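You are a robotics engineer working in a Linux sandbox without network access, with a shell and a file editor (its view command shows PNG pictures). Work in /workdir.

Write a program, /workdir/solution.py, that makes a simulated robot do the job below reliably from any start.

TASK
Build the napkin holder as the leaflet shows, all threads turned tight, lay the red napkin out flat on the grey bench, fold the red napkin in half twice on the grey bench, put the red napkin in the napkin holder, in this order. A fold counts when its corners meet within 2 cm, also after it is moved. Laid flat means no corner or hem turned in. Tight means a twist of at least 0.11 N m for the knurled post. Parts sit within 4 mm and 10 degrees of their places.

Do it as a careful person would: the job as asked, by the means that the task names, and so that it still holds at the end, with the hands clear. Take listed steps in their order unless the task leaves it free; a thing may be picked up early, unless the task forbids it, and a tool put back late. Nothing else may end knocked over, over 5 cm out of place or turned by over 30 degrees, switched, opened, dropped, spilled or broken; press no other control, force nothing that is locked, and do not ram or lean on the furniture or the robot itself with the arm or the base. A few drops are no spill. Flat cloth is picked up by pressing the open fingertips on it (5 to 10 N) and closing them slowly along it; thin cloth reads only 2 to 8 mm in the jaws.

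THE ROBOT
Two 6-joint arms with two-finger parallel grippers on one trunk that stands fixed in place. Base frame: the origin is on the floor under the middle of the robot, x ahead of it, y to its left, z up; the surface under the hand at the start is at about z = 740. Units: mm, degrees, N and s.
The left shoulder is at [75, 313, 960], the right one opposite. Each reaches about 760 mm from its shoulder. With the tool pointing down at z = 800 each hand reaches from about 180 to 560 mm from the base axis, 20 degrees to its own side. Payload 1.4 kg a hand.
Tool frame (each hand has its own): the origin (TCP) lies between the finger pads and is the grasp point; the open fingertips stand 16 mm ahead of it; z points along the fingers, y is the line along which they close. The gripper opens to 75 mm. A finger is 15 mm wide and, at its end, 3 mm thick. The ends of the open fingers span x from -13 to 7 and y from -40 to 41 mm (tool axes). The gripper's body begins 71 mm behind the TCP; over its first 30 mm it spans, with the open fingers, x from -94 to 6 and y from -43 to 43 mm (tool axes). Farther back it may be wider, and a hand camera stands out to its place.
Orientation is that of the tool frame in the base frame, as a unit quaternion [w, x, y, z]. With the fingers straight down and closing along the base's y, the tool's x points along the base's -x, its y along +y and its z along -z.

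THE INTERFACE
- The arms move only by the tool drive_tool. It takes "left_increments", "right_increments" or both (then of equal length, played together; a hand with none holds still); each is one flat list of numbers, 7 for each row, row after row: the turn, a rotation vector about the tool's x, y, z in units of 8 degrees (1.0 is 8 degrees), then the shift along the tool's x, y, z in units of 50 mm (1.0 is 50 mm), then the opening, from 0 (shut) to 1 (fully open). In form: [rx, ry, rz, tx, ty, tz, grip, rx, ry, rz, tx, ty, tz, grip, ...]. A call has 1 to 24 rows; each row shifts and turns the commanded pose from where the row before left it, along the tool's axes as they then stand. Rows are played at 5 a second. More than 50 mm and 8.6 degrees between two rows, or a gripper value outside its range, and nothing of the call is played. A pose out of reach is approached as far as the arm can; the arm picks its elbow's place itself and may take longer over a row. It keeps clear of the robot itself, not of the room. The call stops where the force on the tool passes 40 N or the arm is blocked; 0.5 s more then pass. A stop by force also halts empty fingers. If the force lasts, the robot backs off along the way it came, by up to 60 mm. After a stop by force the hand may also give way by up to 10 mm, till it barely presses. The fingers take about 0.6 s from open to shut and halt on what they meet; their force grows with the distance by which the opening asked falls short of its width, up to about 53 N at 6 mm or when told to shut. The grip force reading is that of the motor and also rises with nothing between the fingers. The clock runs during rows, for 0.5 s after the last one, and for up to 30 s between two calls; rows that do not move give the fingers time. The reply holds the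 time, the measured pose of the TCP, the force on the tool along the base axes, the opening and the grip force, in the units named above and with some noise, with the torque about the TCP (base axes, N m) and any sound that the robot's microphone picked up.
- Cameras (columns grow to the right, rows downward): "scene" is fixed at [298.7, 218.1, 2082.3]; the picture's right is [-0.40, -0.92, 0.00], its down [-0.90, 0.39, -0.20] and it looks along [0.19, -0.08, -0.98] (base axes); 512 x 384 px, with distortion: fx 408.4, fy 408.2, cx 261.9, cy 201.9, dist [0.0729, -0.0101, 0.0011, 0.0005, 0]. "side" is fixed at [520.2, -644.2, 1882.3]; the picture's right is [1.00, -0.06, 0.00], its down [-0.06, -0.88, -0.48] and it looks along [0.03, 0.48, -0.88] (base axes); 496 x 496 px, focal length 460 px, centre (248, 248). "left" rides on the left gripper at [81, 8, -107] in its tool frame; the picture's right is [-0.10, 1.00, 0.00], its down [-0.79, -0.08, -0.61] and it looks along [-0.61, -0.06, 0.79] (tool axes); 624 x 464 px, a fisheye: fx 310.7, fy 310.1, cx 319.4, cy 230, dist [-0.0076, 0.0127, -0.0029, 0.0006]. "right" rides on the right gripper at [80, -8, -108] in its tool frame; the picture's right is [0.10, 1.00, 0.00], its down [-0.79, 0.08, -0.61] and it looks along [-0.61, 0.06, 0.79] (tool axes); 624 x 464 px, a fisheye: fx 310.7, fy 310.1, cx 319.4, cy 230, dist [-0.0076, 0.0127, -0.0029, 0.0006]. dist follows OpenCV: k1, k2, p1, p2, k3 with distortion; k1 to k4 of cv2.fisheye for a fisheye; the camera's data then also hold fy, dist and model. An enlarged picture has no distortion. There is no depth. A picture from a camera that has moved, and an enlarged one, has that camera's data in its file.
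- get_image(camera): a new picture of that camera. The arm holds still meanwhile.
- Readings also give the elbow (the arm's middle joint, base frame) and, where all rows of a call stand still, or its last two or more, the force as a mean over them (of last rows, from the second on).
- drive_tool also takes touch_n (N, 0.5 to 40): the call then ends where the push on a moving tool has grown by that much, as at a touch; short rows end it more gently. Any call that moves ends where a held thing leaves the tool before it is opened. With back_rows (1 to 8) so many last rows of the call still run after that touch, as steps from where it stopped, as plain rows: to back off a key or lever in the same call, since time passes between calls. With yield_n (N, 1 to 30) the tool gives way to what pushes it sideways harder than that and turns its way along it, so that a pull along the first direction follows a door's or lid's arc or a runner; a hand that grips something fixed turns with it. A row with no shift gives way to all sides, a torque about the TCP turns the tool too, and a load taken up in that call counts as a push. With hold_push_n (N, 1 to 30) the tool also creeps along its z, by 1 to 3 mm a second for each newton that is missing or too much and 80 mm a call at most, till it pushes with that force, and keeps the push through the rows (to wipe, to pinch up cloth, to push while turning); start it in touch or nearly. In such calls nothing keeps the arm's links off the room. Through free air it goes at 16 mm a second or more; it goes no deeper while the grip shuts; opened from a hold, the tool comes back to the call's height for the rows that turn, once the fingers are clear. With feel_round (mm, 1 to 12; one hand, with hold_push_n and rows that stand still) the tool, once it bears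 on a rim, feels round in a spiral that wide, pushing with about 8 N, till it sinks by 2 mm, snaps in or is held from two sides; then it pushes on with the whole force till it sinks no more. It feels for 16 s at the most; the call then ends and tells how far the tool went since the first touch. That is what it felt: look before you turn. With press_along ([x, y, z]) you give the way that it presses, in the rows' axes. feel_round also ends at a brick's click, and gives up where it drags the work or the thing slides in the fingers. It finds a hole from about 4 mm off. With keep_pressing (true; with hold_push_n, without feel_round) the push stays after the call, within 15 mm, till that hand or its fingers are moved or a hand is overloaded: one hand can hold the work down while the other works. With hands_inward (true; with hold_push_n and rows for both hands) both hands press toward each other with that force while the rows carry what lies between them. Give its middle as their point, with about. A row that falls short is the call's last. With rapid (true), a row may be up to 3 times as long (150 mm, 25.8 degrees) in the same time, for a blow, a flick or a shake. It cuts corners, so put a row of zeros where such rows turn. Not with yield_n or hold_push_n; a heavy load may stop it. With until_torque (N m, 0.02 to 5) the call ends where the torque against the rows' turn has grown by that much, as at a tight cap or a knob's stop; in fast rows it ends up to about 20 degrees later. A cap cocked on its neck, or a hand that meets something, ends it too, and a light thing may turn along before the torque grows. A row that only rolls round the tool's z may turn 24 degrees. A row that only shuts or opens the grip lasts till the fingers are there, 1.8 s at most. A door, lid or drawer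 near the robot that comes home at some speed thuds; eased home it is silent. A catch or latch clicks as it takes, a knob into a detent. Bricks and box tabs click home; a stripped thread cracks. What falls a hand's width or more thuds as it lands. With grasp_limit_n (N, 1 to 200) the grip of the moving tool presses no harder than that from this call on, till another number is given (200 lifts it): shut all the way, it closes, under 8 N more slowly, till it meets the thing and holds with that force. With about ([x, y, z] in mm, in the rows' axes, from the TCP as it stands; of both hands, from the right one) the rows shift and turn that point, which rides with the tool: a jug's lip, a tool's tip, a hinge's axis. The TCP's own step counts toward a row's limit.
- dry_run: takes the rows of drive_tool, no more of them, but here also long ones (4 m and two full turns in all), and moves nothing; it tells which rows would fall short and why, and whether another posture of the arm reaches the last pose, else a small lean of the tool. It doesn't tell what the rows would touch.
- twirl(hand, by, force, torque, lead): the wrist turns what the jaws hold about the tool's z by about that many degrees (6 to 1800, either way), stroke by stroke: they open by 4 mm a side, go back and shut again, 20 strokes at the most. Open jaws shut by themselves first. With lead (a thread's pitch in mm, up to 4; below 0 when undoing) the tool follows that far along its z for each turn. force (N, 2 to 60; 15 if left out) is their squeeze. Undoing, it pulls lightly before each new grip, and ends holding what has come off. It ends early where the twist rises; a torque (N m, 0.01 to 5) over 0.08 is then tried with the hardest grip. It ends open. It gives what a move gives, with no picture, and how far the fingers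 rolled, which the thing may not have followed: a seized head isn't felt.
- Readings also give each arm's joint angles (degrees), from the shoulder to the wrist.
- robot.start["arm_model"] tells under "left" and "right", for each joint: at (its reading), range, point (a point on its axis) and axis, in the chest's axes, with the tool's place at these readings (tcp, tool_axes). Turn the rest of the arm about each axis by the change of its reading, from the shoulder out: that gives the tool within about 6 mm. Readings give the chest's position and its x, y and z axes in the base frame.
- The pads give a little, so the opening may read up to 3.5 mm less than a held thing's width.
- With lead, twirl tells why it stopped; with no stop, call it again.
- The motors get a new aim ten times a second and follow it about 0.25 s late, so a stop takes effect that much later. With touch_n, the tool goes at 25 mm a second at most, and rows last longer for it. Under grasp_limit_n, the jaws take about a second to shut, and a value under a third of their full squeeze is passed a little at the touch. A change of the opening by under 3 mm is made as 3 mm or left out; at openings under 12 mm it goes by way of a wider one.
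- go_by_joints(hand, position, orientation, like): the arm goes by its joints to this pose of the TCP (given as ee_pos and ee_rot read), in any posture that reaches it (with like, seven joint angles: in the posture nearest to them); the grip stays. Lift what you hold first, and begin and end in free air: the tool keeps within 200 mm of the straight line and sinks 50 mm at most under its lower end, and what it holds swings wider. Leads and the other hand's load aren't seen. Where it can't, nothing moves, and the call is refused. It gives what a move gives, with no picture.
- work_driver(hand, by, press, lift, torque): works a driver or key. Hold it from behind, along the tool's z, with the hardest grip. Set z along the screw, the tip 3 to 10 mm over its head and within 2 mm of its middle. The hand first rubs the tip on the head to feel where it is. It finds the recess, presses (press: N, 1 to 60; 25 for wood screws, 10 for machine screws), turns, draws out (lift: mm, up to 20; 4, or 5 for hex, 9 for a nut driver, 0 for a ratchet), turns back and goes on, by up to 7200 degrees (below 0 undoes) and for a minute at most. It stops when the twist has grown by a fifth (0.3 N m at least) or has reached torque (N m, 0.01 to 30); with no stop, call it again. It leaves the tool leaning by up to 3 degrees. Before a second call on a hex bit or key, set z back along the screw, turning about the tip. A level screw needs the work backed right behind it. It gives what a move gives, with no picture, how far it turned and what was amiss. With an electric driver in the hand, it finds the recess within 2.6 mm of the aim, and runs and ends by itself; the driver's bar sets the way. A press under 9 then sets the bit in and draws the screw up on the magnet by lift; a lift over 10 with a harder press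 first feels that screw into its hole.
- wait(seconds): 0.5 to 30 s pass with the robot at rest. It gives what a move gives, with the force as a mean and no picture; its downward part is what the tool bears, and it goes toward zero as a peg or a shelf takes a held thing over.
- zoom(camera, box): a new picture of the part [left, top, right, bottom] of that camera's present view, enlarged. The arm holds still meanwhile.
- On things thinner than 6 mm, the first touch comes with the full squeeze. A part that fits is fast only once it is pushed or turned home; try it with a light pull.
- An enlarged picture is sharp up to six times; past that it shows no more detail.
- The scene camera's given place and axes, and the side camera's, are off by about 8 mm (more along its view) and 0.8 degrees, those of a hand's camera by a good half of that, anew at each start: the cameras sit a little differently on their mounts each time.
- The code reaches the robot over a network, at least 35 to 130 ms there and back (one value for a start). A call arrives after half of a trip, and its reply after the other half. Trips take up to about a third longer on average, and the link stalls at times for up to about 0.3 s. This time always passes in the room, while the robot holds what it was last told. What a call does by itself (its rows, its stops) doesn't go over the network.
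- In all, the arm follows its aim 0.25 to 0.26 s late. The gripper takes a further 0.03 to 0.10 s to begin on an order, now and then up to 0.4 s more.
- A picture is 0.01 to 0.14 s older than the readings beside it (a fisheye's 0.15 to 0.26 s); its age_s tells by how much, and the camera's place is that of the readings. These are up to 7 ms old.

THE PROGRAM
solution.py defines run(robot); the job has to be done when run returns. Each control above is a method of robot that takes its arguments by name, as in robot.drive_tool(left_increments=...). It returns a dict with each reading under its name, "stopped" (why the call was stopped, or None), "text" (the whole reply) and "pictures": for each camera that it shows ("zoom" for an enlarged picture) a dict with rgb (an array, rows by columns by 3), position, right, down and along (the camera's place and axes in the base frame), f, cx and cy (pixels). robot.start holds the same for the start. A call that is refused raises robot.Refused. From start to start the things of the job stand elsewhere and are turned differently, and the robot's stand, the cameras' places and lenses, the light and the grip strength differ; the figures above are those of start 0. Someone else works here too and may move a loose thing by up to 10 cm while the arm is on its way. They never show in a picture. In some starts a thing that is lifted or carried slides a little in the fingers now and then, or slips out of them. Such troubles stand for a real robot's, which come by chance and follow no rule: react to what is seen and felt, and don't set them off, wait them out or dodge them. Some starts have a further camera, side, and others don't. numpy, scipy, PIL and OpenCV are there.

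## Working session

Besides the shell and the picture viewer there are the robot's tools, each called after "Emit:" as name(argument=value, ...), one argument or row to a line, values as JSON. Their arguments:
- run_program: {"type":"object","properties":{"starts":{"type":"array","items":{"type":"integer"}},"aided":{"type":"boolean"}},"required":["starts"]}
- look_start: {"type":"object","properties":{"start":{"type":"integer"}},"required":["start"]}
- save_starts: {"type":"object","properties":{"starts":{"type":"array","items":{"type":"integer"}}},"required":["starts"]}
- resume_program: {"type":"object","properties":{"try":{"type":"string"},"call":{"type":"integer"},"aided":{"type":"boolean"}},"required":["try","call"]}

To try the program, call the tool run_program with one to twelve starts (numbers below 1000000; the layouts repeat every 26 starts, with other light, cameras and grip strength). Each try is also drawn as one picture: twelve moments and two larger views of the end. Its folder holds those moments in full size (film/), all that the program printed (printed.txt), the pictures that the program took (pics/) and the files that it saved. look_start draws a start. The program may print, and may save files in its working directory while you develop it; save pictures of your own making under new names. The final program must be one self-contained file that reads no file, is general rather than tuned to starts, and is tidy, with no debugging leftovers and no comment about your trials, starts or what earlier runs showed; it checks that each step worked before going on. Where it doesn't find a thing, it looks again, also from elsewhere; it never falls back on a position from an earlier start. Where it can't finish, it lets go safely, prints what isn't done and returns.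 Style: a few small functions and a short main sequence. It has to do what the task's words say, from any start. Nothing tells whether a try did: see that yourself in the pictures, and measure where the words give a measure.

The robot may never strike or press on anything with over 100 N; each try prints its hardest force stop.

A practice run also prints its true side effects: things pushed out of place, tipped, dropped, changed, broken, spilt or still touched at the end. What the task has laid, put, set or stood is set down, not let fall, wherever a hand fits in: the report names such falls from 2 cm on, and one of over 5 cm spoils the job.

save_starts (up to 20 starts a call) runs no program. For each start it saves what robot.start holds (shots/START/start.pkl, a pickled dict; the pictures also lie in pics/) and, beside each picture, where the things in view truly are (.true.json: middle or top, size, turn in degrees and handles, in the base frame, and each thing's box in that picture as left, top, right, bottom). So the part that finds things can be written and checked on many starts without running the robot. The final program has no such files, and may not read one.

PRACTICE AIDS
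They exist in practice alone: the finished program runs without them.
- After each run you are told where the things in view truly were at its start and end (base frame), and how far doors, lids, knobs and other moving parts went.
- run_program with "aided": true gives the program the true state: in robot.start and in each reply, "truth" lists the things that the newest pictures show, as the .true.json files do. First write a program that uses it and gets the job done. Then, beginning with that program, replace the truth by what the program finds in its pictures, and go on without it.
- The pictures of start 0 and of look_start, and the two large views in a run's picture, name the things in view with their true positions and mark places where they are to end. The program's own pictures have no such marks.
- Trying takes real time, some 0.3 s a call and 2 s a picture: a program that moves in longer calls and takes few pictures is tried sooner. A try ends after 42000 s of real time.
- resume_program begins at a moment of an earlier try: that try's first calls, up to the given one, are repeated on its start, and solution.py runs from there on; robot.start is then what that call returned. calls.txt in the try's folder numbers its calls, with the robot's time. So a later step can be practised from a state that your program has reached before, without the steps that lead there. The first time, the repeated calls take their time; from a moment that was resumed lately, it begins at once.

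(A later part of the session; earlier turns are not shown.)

View /workdir/a.png

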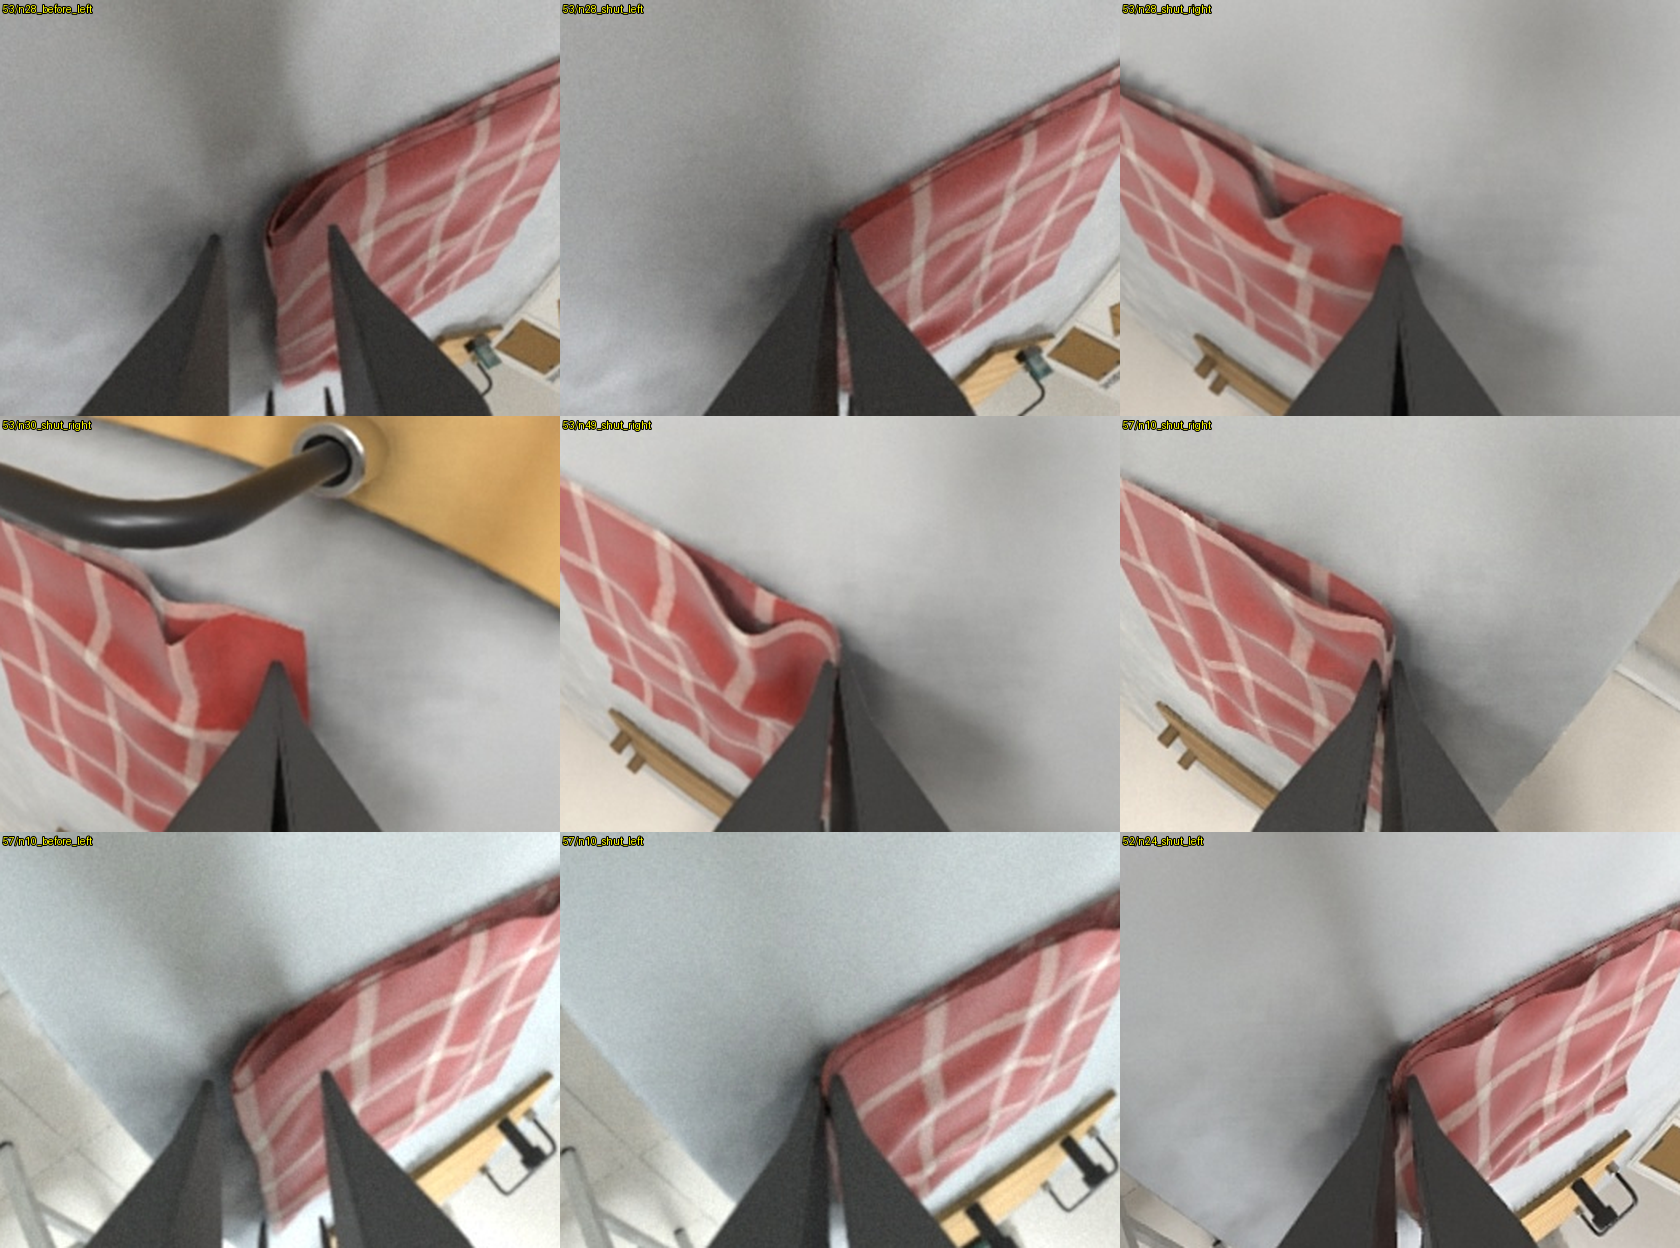

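```bash
cd /workdir/dev && cut -c900-1400 ../runs/167_start68/story.txt; ../py pick.py 167 4 420 52/n35@ 52/n36@ 52/n40@ 52/n48@ 52/n61@ 68/n62@ 68/n66@ 68/n71@; ../py - <<'E'
from vc import *
for s,ns in ((52,(35,36,40,48,61)),(68,(62,66,71))):
  for n in ns:
    c=cl(f'167_start{s}','n%02d'%n); v=kept(f'167_start{s}','n%02d'%n); print(s,n,round(c.share,2),[(round(t.true,2),round(t.angle),round(t.likely,2)) for t in c.tips],np.array(v.truth[0]['own_corners'])[:,2]-740)
E
```

```text
 b5,2,3 F [the hands cannot reach the n] 43:(7,9) b5,2,2 F [the hands cannot reach the n] 44:(7,9) b5,2,3 F [the hands cannot reach the n] 45:(7,9) r 46:39 r 47:34 r 48:36 r 49:39 r 50:35 r 51:25 r* 52:36 r 53:43 r 54:62 r 55:53 r 56:57 r 57:57 r 58:70 r 59:74 i* 60:74 H 61:98 s 62:99 s 63:99 H 64:89 r 65:65 r 66:73 H 67:99 r 68:75 i* 69:75 i* 70:75 H 71:94 i* 72:95 s 73:97 FLAT136/80 74:97 F 75:(4,7) b2,1,0 w 77:(3,16) b10,9,2 T 79:(2,16) b9,7,2 F [the hands cannot reach the n] 80:(2,16) b9,6,2 
52 35 1.0 [(np.float64(0.96), 97, np.float64(0.96)), (np.float64(0.95), 99, np.float64(0.95)), (np.float64(0.0), 135, np.float64(0.04)), (np.float64(0.0), 138, np.float64(0.04)), (np.float64(0.76), 106, np.float64(0.76))] [ 1. 24.  1.  1.]
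52 36 1.0 [(np.float64(0.95), 96, np.float64(0.95)), (np.float64(0.94), 100, np.float64(0.94)), (np.float64(0.0), 132, np.float64(0.04)), (np.float64(0.0), 139, np.float64(0.04)), (np.float64(0.77), 103, np.float64(0.77))] [ 1. 23.  1.  1.]
52 40 0.98 [(np.float64(0.96), 98, np.float64(0.96)), (np.float64(0.95), 100, np.float64(0.95)), (np.float64(0.0), 131, np.float64(0.05)), (np.float64(0.0), 137, np.float64(0.04)), (np.float64(0.85), 102, np.float64(0.85))] [ 1. 22.  1.  1.]
52 48 1.0 [(np.float64(0.94), 98, np.float64(0.94)), (np.float64(0.83), 90, np.float64(0.83)), (np.float64(0.01), 133, np.float64(0.04)), (np.float64(0.0), 135, np.float64(0.04)), (np.float64(0.77), 102, np.float64(0.77))] [ 1. 24.  1.  1.]
52 61 1.0 [(np.float64(0.94), 97, np.float64(0.94)), (np.float64(0.84), 90, np.float64(0.84)), (np.float64(0.0), 140, np.float64(0.04)), (np.float64(0.02), 127, np.float64(0.05)), (np.float64(0.81), 104, np.float64(0.81))] [ 1. 19.  1.  1.]
68 62 1.01 [(np.float64(0.85), 99, np.float64(0.85)), (np.float64(0.31), 125, np.float64(0.31)), (np.float64(0.0), 148, np.float64(0.03)), (np.float64(0.9), 98, np.float64(0.9)), (np.float64(0.85), 106, np.float64(0.85))] [3. 1. 1. 1.]
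68 66 0.74 [(np.float64(0.86), 104, np.float64(0.86)), (np.float64(0.0), 96, np.float64(0.11)), (np.float64(0.0), 138, np.float64(0.04)), (np.float64(0.0), 105, np.float64(0.08)), (np.float64(0.0), 134, np.float64(0.04)), (np.float64(0.0), 139, np.float64(0.03)), (np.float64(0.0), 100, np.float64(0.09)), (np.float64(0.66), 105, np.float64(0.66))] [ 6.  1.  2. 11.]
68 71 0.95 [(np.float64(0.8), 114, np.float64(0.8)), (np.float64(0.85), 99, np.float64(0.85)), (np.float64(0.81), 103, np.float64(0.81)), (np.float64(0.0), 109, np.float64(0.45))] [ 1.  3.  1. 12.]
```

View /workdir/a.png

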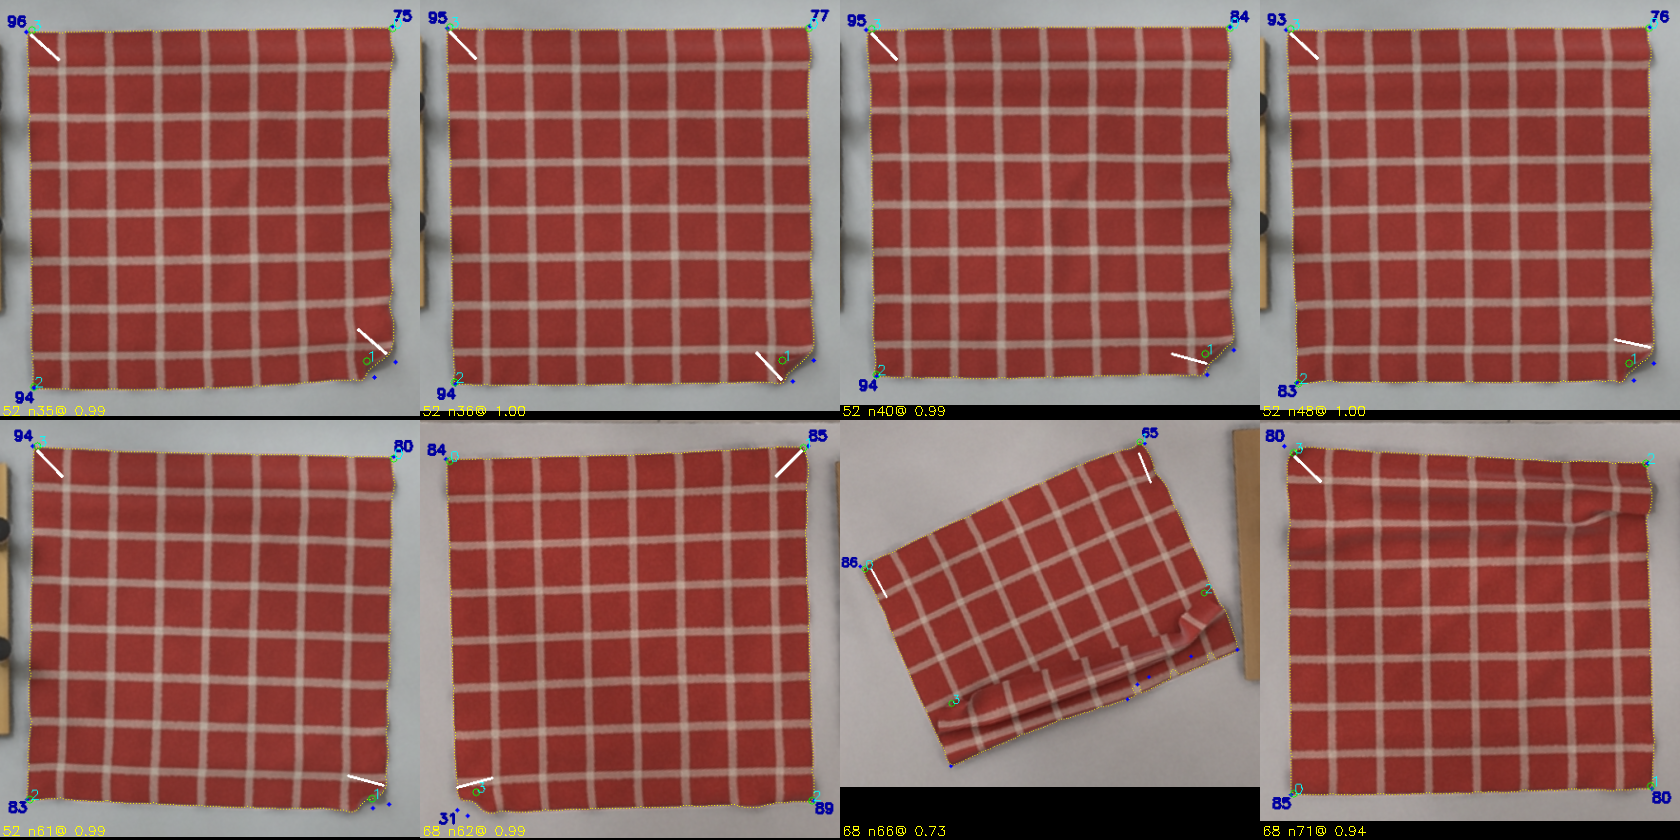

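```bash
cd /workdir && wc -l src/*.py tests/hooks.py tests/full0.py && cat src/i_napkin.py
```

```text
   241 src/a_geometry.py
   161 src/a_vision.py
    65 src/a_zshapes.py
   207 src/b_robot.py
   207 src/c_plan.py
   205 src/d_survey.py
   331 src/e_parts.py
   676 src/f_assemble.py
   169 src/g_cloth.py
   410 src/h_handling.py
   402 src/i_napkin.py
    70 tests/hooks.py
    25 tests/full0.py
  3169 total


# ---------------------------------------------------------------- spreading and folding the napkin

MEETING = 20.0  # corners that are nearer to each other meet
LAB = dict(aside=80)


def tip_pinches(cloth, tip, inward, neat):
    """The ways to pinch at a tip of the outline, for a ridge that has the cloth on its inward side."""
    pinches = []
    if tip.true > 0.4:
        hem, side = sorted(tip.ways, key=lambda way: way @ inward)
        place, skew = tip.place + (SIDE_INSET + 15 * (tip.angle > CURLED)) * hem + HEM_INSET * side, wrap(heading(side) - heading(inward))
        pinches += [Pinch(place, turn(Z, by)[:2, :2] @ side, abs(by) / 2, skew) for by in (0, 12, -12)]
    spots = tip.place + box(range(-50, 51, 3), range(-50, 51, 3), (0,))[:, :2]
    for by in () if neat else (0, 30, -30, 60, -60, 90):
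        closing = turn(Z, by)[:2, :2] @ inward
        depth = np.minimum(*(cloth.read(cloth.depth, spots + s * PINCH_OPENING / 2 * closing) for s in (1, -1)))
        misses = norm(spots - tip.place) + 50 * np.maximum(0, 10 - depth)
        pinches.append(Pinch(spots[misses.argmin()], closing, abs(by) / 8 + misses.min() / 4, exact=False))
    return sorted(pinches, key=lambda pinch: pinch.cost)


def hem_points(cloth, corner):
    """Places on the hems that run straight from a true corner, as far as the cloth lies flat there; given as tips."""
    for way, inward in (corner.ways, corner.ways[::-1]):
        place = corner.place + 50 * way
        for gone in range(75, 351, 25):
            last, place = place, cloth.edge(place + 25 * way, -inward)
            if norm(place - last) > 26.5 or cloth.squareness(norm(cloth.plan.points[..., :2] - last - 25 * inward) < 45, way) < 0.4:
                break
            way = unit(way + unit(place - last))
            inward = square_to(way) * np.sign(square_to(way) @ inward)
            if gone >= 125:
                yield Tip(place, np.array([-way, inward]), 90, 0.41, 0.2)


def holds(room, cloth):
    """Pairs of tips by which to lift the napkin, with their promise of being neighbouring corners: likely ones, with the cloth to one side of them,
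    on the near side, which hung lowest, and wide apart, though not by the whole length of a napkin that lies like a rope."""
    on_hems = [(tip, point) for tip in cloth.tips if tip.true > 0.4 for point in hem_points(cloth, tip)]
    for a, b in [*itertools.combinations(cloth.tips, 2), *on_hems]:
        span, across = norm(b.place - a.place), square_to(unit(b.place - a.place))
        if 120 < span < NAPKIN + 25:
            bulk, beyond = (cloth.centre - a.place) @ across, max(cloth.read(cloth.depth, np.linspace(a.place, b.place, 20)))
            far, width = max(a.place[0], b.place[0]) - cloth.outline[:, 0].min(), span - 1.5 * max(0, span - 100 - 600 * cloth.share)
            yield 150 * (a.likely + b.likely) + 0.7 * (width - beyond) + 0.4 * abs(bulk) - far / 4 + 10 * room.whims(()), a, b, across * np.sign(bulk)


def rough_drape(room, pinches, inward, corner_side, hand=None):
    """Pull the napkin out away from the robot. If only the hand on one side holds a corner, the hem that trails from it is turned to where both reach it."""
    for side in dict.fromkeys((corner_side, 0)):
        middle = free_place(room, (280, NAPKIN + 50 - 70 * abs(side)), heading(room.bench[:, 0]) + 180 + 18 * side, (400, 30), 25 * abs(side))
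        drape = Drape(room, pinches, inward, middle @ shift(-140, -15 * side), ROUGH_PULL, NAPKIN + 5).plan(hand)
        if drape.grips:
            break
    return drape


def plan_unfolding(room, cloth, folds):
    """Lift a folded napkin by the far corners of its top layer, with pinches too shallow for the layers below."""
    outward, aside = cloth.side(X[:2])[0], cloth.side(Y[:2])[0]
    pinches = [[Pinch(cloth.corner(outward + way) - 36 * outward - 20 * way, -outward, opening=36, press=10)] for way in (aside, -aside)]
    drape = rough_drape(room, pinches, -outward, round(folds.opened @ aside))
    return drape if drape.grips else None


def plan_spread(room, cloth, lays):
    """The most promising lift. Held by two true corners, the napkin is pulled toward the robot and should come to lie flat; if it nearly does
    after so many `lays`, that is done again. Else it is pulled away, which leaves the corners that hung lowest near at hand."""
    toward = free_place(room, (NAPKIN, NAPKIN), heading(room.bench[:, 0]), (410, 20)) @ shift(HEM_INSET + (PINCH_OPENING - NAPKIN) / 2)
    best = (-np.inf, None)
    for promise, a, b, inward in sorted(holds(room, cloth), key=lambda hold: -hold[0])[:40]:
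        span, side = norm(b.place - a.place), np.sign((a.place[1] - b.place[1]) * np.fix((a.likely - b.likely) / 0.15))
        fit = lays < 2 and cloth.share > 0.8 and span > NAPKIN - 20 if lays else min(a.true, b.true) > (0.42 if span > 280 else 0.75)
        for neat in (True, False)[not (fit and inward[0] > 0):]:
            if promise + 100 * neat - 15 > best[0]:
                pinches = [tip_pinches(cloth, tip, inward, neat and tip.true > 0.4) for tip in (a, b)]
                drape = Drape(room, pinches, inward, toward, HEM_PULL, NAPKIN + 5).plan() if neat else rough_drape(room, pinches, -inward * np.sign(inward[0]), side)
                print("   hold", a.place.round(), b.place.round(), round(a.true, 2), round(b.true, 2), round(promise), round(heading(inward)), neat, drape.cost)
                best = max(best, (promise + 100 * neat - drape.cost, drape), key=lambda choice: choice[0])
    for tip in sorted(cloth.tips, key=lambda tip: tip.angle - 100 * tip.true + 10 * room.whims(())):
        for hand in room.rig.hands if best[1] is None else ():
            drape = rough_drape(room, [tip_pinches(cloth, tip, unit(cloth.centre - tip.place), False)], -X[:2], 0, hand)
            best = max(best, (-drape.cost, drape), key=lambda choice: choice[0])
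    require(best[1], "no part of the napkin is within reach")
    return best[1]


def plan_smoothing(room, cloth, hem_first):
    """Pull two corners of a nearly flat napkin apart: the near ones if their hem is slack, or the ends of a diagonal that falls short."""
    frame = cloth.rectangle()[0]
    corners = np.array([cloth.corner(frame[:2, :2] @ signs) for signs in ((1, 1), (-1, -1), (1, -1), (-1, 1))])
    a, b = corners[corners[:, 0].argsort()[:2]]
    slides = []
    if hem_first and 300 < norm(b - a) and (cloth.bow(a, b) > 9 or norm(b - a) < NAPKIN - 14):
        inward = square_to(unit(b - a)) * np.sign(square_to(b - a)[0])
        spots = np.array([cloth.edge(spot, -inward) + 10 * inward for spot in (a + 22 * unit(b - a), b - 22 * unit(b - a))])
        slides.append(Slide(room, spots, widest=NAPKIN - 30))
    for a, b in sorted(corners.reshape(2, 2, 2), key=lambda ends: norm(ends[1] - ends[0])):
        if 440 < norm(b - a) < DIAGONAL - 8:
            slides.append(Slide(room, np.array([a, b]) + np.outer((22, -22), unit(b - a)), widest=DIAGONAL - 40))
    return next((slide for slide in slides if slide.plan().grips), None)


def plan_ironing(room, tip):
    iron = min((Iron(room, tip).plan(hand) for hand in room.rig.hands), key=lambda iron: iron.cost)
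    return iron if iron.grips else None


def is_flat(cloth, leeway=0.0):
    """Whether the napkin lies flat with no corner or hem turned in."""
    corners = np.array([tip.place for tip in cloth.tips if tip.true > 0.2 * 0.5 ** leeway and tip.angle < CURLED + leeway])
    return len(corners) == 4 and cloth.share > 0.95 - leeway / 300 and all(
        norm(b - a) > NAPKIN - 19 - leeway / 2 and cloth.bow(a, b) < 12 + leeway for a, b in zip(corners, np.roll(corners, 1, 0)))


def middle_pinches(cloth, across, insets):
    """Pinches on the napkin's middle line, just inside the edges that lie in a direction and against it."""
    across, middle, half = cloth.side(across)
    along, steps, pinches, stripes = square_to(across) * np.sign(square_to(across)[0]), np.arange(-225, 226), [], []
    for outward, inset in zip((across, -across), insets):
        edge = middle + half * outward
        covered = cloth.read(cloth.mask, strip(edge, along, steps, np.arange(15, 45, 3)[:, None] * -outward)).mean(1)
        place = cloth.edge(edge + along * (covered @ steps) / covered.sum(), outward) - inset * outward
        pinches.append(place)
        stripes.append(stripe_wave(cloth.read(cloth.red, strip(place, along, steps[150:300], np.arange(8, 24, 2)[:, None] * -outward)), steps[150:300]))
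    askew = wave_shift(stripes[0] / stripes[1]) / 2
    return [Pinch(place + by * along, along, even=True, tilt=0.0) for place, by in zip(pinches, (askew, -askew))]


def fold_drape(room, pinches, places, stretch):
    """Lift the napkin by its middle line, so that the halves hang side by side, and pull them out together near one of the places."""
    span = norm(pinches[0].place - pinches[1].place)
    for wanted in places:
        middle = free_place(room, (NAPKIN / 2, span + 55), heading(room.bench[:, 0]), wanted)
        drape = Drape(room, [[pinch] for pinch in pinches], middle[:2, 0], middle @ shift(PINCH_OPENING / 2 - NAPKIN / 4), FOLD_PULL, span + stretch).plan()
        if drape.grips:
            break
    return drape


def plan_first_fold(room, cloth):
    expect(cloth.share > 0.9, "the napkin does not lie flat")
    return fold_drape(room, middle_pinches(cloth, Y[:2], (SIDE_INSET, SIDE_INSET)), ((390, 10), (450, 10)), 8)


class Folds:
    """How the folded napkin lies: `opened` points to the open edge of its first fold, and `inward` away from the crease of its last."""

    def __init__(self, flat, fold):
        self.flat, self.first, self.opened = flat, fold.start[:2, 0], fold.start[:2, 0]
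        self.follow(fold)

    def follow(self, move):
        self.opened, self.inward = move.turned(self.opened), move.turned(move.start[:2, 0])

    def brim(self, cloth, way, aside=0.0):
        """How far lower layers stick out beyond the top layer's hem that lies in a direction."""
        was = turn(Z, heading(way) - heading(self.opened))[:2, :2] @ self.first
        return cloth.margin(way, aside) - FIRST_STRIPE - UNEVEN * np.sign(self.flat.margin(was) - self.flat.margin(-was))

    def check_first(self, cloth):
        print("   strip", cloth.rectangle()[1], np.array([self.brim(cloth, self.opened, aside) for aside in (150, 0, -150)] + [self.brim(cloth, s * square_to(self.opened), -62 * s) for s in (1, -1)]))
        expect(np.abs(cloth.rectangle()[1] - (NAPKIN / 2 + 5, NAPKIN)).max() < 14 and max(self.brim(cloth, self.opened, aside) for aside in (150, -150)) < MEETING - 2,
               "the corners of the first fold do not meet")

    def gap(self, cloth):
        """About how far the corners of the twice folded napkin are apart. Those that are hidden show by the size and shape of the outline."""
        (inward, middle, length), (opened, _, width) = cloth.side(self.inward), cloth.side(self.opened)
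        aside, fill = 62 * square_to(inward) @ opened, cloth.share * NAPKIN ** 2 / (4 * length * width)
        signs = [1.75 * abs(2 * length - 187), 1.5 * (2 * width - 188), 4 * (188 - 2 * width), 445 * (0.985 - fill), 2.1 * self.brim(cloth, inward, aside),
                 2.1 * self.brim(cloth, opened, -aside), 2 * norm(cloth.outline - middle - length * inward - width * opened).min()]
        print("   signs", np.round(signs))
        return max(signs)


def plan_tweak(room, cloth, folds):
    folds.check_first(cloth)
    opened, middle, half = cloth.side(folds.opened)
    places = [cloth.edge(middle - half * opened + aside * square_to(opened), -opened) + 45 * opened for aside in (LAB["aside"], -LAB["aside"])]
    return Tweak(room, [Pinch(place, opened, opening=34, press=9, tilt=0.5, drift=0.8) for place in places]).plan()


def second_drape(room, brim, closed):
    pinches = brim._replace(opening=48, tilt=-0.6, brim=True, leans=(20, 27)), closed._replace(opening=48, tilt=-0.6)
    return fold_drape(room, pinches, ((400, 110), (390, 10), (450, 10)), 0)


def plan_turn(room, cloth, folds):
    """Turn the once folded napkin on the bench, so that both hands reach the middle of its long edges."""
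    folds.check_first(cloth)
    opened, middle, _ = cloth.side(folds.opened)
    start, best = flat_pose(*middle, heading(opened), CLOTH_Z), (np.inf, None)
    x, y = np.clip((65, 85) + 15 * room.whims(2), (20, 55), (70, 130))
    rim = carry(start, box((-NAPKIN / 4, NAPKIN / 4), np.linspace(-NAPKIN / 2, NAPKIN / 2, 9), (0,)))
    for by, aside in itertools.product((-100, -112, 100, 112), (5, 35)):
        end = free_place(room, (NAPKIN / 2, NAPKIN), heading(-room.bench[:, 0]) + by, (400, aside), 45)
        fold = second_drape(room, *(Pinch(carry(end, (x, 0, 0))[:2], end[:2, 1]) for x in (NAPKIN / 4 - 6, 10 - NAPKIN / 4)))
        if fold.cost + 6 < best[0]:
            slide = Slide(room, carry(start, np.outer((1, -1), (np.sign(by) * x, y, 0)))[:, :2], end @ inv(start)).plan()
            brush = max(0, -min(bench_room(room, carry(stop @ inv(slide.start), rim), 80).min() for stop in slide.stops))
            print("   turn", by, at(end), slide.cost, fold.cost, brush)
            best = min(best, (slide.cost / 2 + fold.cost + brush + 2 * room.whims(()), slide), key=lambda choice: choice[0])
    require(best[1], "the folded napkin cannot be turned")
    return best[1]


def plan_second_fold(room, cloth, folds):
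    folds.check_first(cloth)
    return second_drape(room, *middle_pinches(cloth, folds.opened, (np.clip(folds.brim(cloth, folds.opened) - 2, 7.5, 9), 10)))


def crease_pinches(cloth, folds):
    """At both ends of the second fold."""
    (inward, middle, length), (opened, _, half), pinches = cloth.side(folds.inward), cloth.side(folds.opened), []
    for outward, inset in ((opened, 9), (-opened, 16)):
        corner = middle - length * inward + half * outward
        crease, edge = cloth.edge(corner - 25 * outward, -inward), cloth.edge(corner + 30 * inward, outward)
        pinches.append(Pinch(crease + ((edge - crease) @ outward - inset) * outward, -inward, opening=30, press=3))
    return pinches


def plan_relay(room, cloth, folds):
    """Lift the folded napkin by its second fold, and pull it out afresh on the bench."""
    pinches = crease_pinches(cloth, folds)
    for wanted in ((400, 60), (450, 10), (420, -100)):
        middle = free_place(room, (NAPKIN / 2, norm(pinches[0].place - pinches[1].place) + 55), heading(room.bench[:, 0]), wanted)
        scoop = Scoop(room, [[pinch] for pinch in pinches], -pinches[0].closing, middle @ shift(12 - NAPKIN / 4), STOW_PULL).plan()
        if scoop.grips:
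            break
    return scoop


def stow_scoop(room, pinches):
    """Lift the folded napkin by its second fold, and pull it out in the holder."""
    best = (np.inf, None)
    for yaw, by, back in itertools.product((0, 90, 180, 270), (0, 8, -8), (72, 62)):
        end = room.holder @ turn(Z, yaw + by) @ shift(-back, 0, HOLDER_TOP + 2)
        if end[0, 0] > 0.6:
            scoop = Scoop(room, [[pinch] for pinch in pinches], -pinches[0].closing, end, STOW_PULL).plan()
            best = min(best, (scoop.cost + abs(by) / 2 - back, scoop), key=lambda choice: choice[0])
    return best[1]


def central(room, holder):
    """From 0 to 3, how well both hands can lay the napkin in the holder at this pose."""
    x, y, yaw = *at(holder)[:2], (heading(holder[:3, 0]) + 62) % 90 - 45
    return np.clip(min(43 - abs(x - 468), y + 255 - 8 * room.mishaps, 2 * (25 - abs(yaw))) // 8 + 10, 0, 12) / 4


def plan_stow(room, cloth, folds):
    """Where the hands do not both reach into the holder, that is first drawn nearer."""
    pinches = crease_pinches(cloth, folds)
    scoop = stow_scoop(room, pinches)
    if not scoop:
        move_holder(room, cloth, central)
        scoop = stow_scoop(room, pinches)
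    require(scoop, "the hands cannot bring the napkin to the holder")
    return scoop


def move_holder(room, cloth, rating):
    """Drag the holder, keeping it clear of the napkin."""
    frame, size = cloth.rectangle()
    room.heap = [Block(frame, (*size / 2, 0), 30)]
    try:
        drag_holder(room, rating)
    finally:
        room.heap = []


# ---------------------------------------------------------------- the job

PATIENCE = 5000.0  # s of the robot's time, after which the napkin is not spread anew


def let_go_and_look(room):
    """After a mishap with the napkin: leave it, and see where the holder and the board stand."""
    let_go(room.rig, dict.fromkeys(room.rig.hands, PINCH_OPENING), 30)
    relocate_boards(room)


def make(room, what, plan, *ways):
    """Look at the napkin, plan a move, make it and return it; after a mishap, begin again with the look."""
    def step():
        cloth = find_napkin(room)
        move = plan(room, cloth, *ways)
        move.play(cloth)
        return move
    return persist(room, what, step, lambda: let_go_and_look(room), 4)


def look(room):
    return persist(room, "find the napkin", lambda: find_napkin(room), lambda: let_go_and_look(room), 3)


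def next_spreading(room, cloth, moves):
    """The move that is due after the moves so far, and its letter: r for a rough pull, h for one by a hem, s for a smoothing, i for an ironing."""
    lays, lately = moves.rpartition("r")[2].count("h"), moves[len(moves.rstrip("si")):]
    curls, irons, smoothings = [tip for tip in cloth.tips if tip.true > 0.4 and tip.angle > CURLED], lately.count("i"), lately.count("s")
    if curls and irons < 2 and cloth.share > 0.6 and (iron := plan_ironing(room, curls[-irons])):
        return iron, "i"
    if curls and cloth.share > 0.85:
        lays = 2
    elif (lays or cloth.share > 0.9) and cloth.share > (0.7, 0.7, 0.88, 0.93, 2)[smoothings] and not is_flat(cloth):
        if slide := plan_smoothing(room, cloth, smoothings in (0, 3)):
            return slide, "s"
    drape = plan_spread(room, cloth, lays)
    return drape, "h" if drape.pull is HEM_PULL else "r"


def spread(room, folds):
    """Lift the napkin and pull it out, and smooth what is nearly flat, till it lies flat where it can be folded. Returns how it lies."""
    moves, drags = "", itertools.count()

    def step():
        nonlocal moves
        cloth = find_napkin(room)
        if is_flat(cloth, np.clip(2 * (moves.count("h") + moves.count("i") - 1), 0, 6)) and plan_first_fold(room, cloth).grips:
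            return cloth
        expect(room.rig.reply["time"] < PATIENCE, "it has taken too long")
        if lane(room, room.holder) < LANE - 40 and not in_holder(room, cloth.outline).any() and next(drags) < 2:
            return move_holder(room, cloth, roomy)
        unfolding = folds and not moves and cloth.share < 0.55 and plan_unfolding(room, cloth, folds)
        move, letter = (unfolding, "r") if unfolding else next_spreading(room, cloth, moves)
        moves += letter
        move.play(cloth)
        room.mishaps //= 2
    return persist(room, "lay the napkin out flat", step, lambda: let_go_and_look(room), 12)


def bare_brim(room, folds):
    """Tweak the once folded napkin till its lower hem sticks out far enough to be pinched alone."""
    for tweaks in itertools.count():
        if folds.brim(look(room), folds.opened) > 5 - tweaks:
            return
        expect(tweaks < 3, "the lower hem stays covered")
        make(room, "bare the lower hem", plan_tweak, folds)


def fold_again(room, folds):
    """Each move is planned from a look that checks the move before."""
    bare_brim(room, folds)
    folds.follow(make(room, "turn the napkin", plan_turn, folds))
    folds.follow(make(room, "fold the napkin again", plan_second_fold, folds))


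def stow(room, folds):
    """Put the napkin in the holder if its corners meet. If they only nearly do, or have come apart in the holder, it is laid afresh on the bench."""
    scoops = itertools.count()

    def step():
        cloth = find_napkin(room)
        gap, inside = folds.gap(cloth), in_holder(room, cloth.centre)
        if gap < MEETING and in_holder(room, cloth.outline).all():
            return True
        expect(gap < MEETING + (50 if inside else max(0, 12 - 4 * next(scoops))), "the corners of the second fold do not meet")
        scoop = (plan_stow if gap < MEETING and not inside else plan_relay)(room, cloth, folds)
        scoop.play(cloth)
        folds.follow(scoop)
    persist(room, "put the napkin in the holder", step, lambda: let_go_and_look(room), 4)


def serve_napkin(room):
    """A napkin that has come to lie badly is spread and folded afresh."""
    room.heap, room.rig.heard, folds = [], "", None
    for _ in range(20):
        try:
            folds = Folds(spread(room, folds), make(room, "fold the napkin", plan_first_fold))
            fold_again(room, folds)
            return stow(room, folds)
        except Failed as failure:
            expect(room.rig.reply["time"] < PATIENCE, failure)
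            print(f"Beginning again with the napkin: {failure}.")
    raise Failed("the napkin does not come to lie folded in the holder")


def clear_hands(room):
    """Set down what the hands still hold, and move them out of the way."""
    for hand in room.rig.hands:
        with contextlib.suppress(Failed):
            if hand.part:
                put_down(room, hand)
        with contextlib.suppress(Failed):
            park(room, hand)


def run(robot):
    room, left = Room(robot), "building the holder, and laying out, folding and stowing the napkin"
    try:
        persist(room, "survey the bench", lambda: survey(room) or True, lambda: park(room, *room.rig.hands), 2)
        build_holder(room)
        left = "laying out, folding and stowing the napkin"
        serve_napkin(room)
        left = "clicking a rail in again"
        expect(room.rig.heard.count("pop") <= room.rig.heard.count("snap"), "it was heard to come loose")
        print("Done: the folded napkin lies in the finished holder.")
    except (Failed, robot.Refused) as failure:
        print(f"Not done: {left} ({failure}).")
    clear_hands(room)
```

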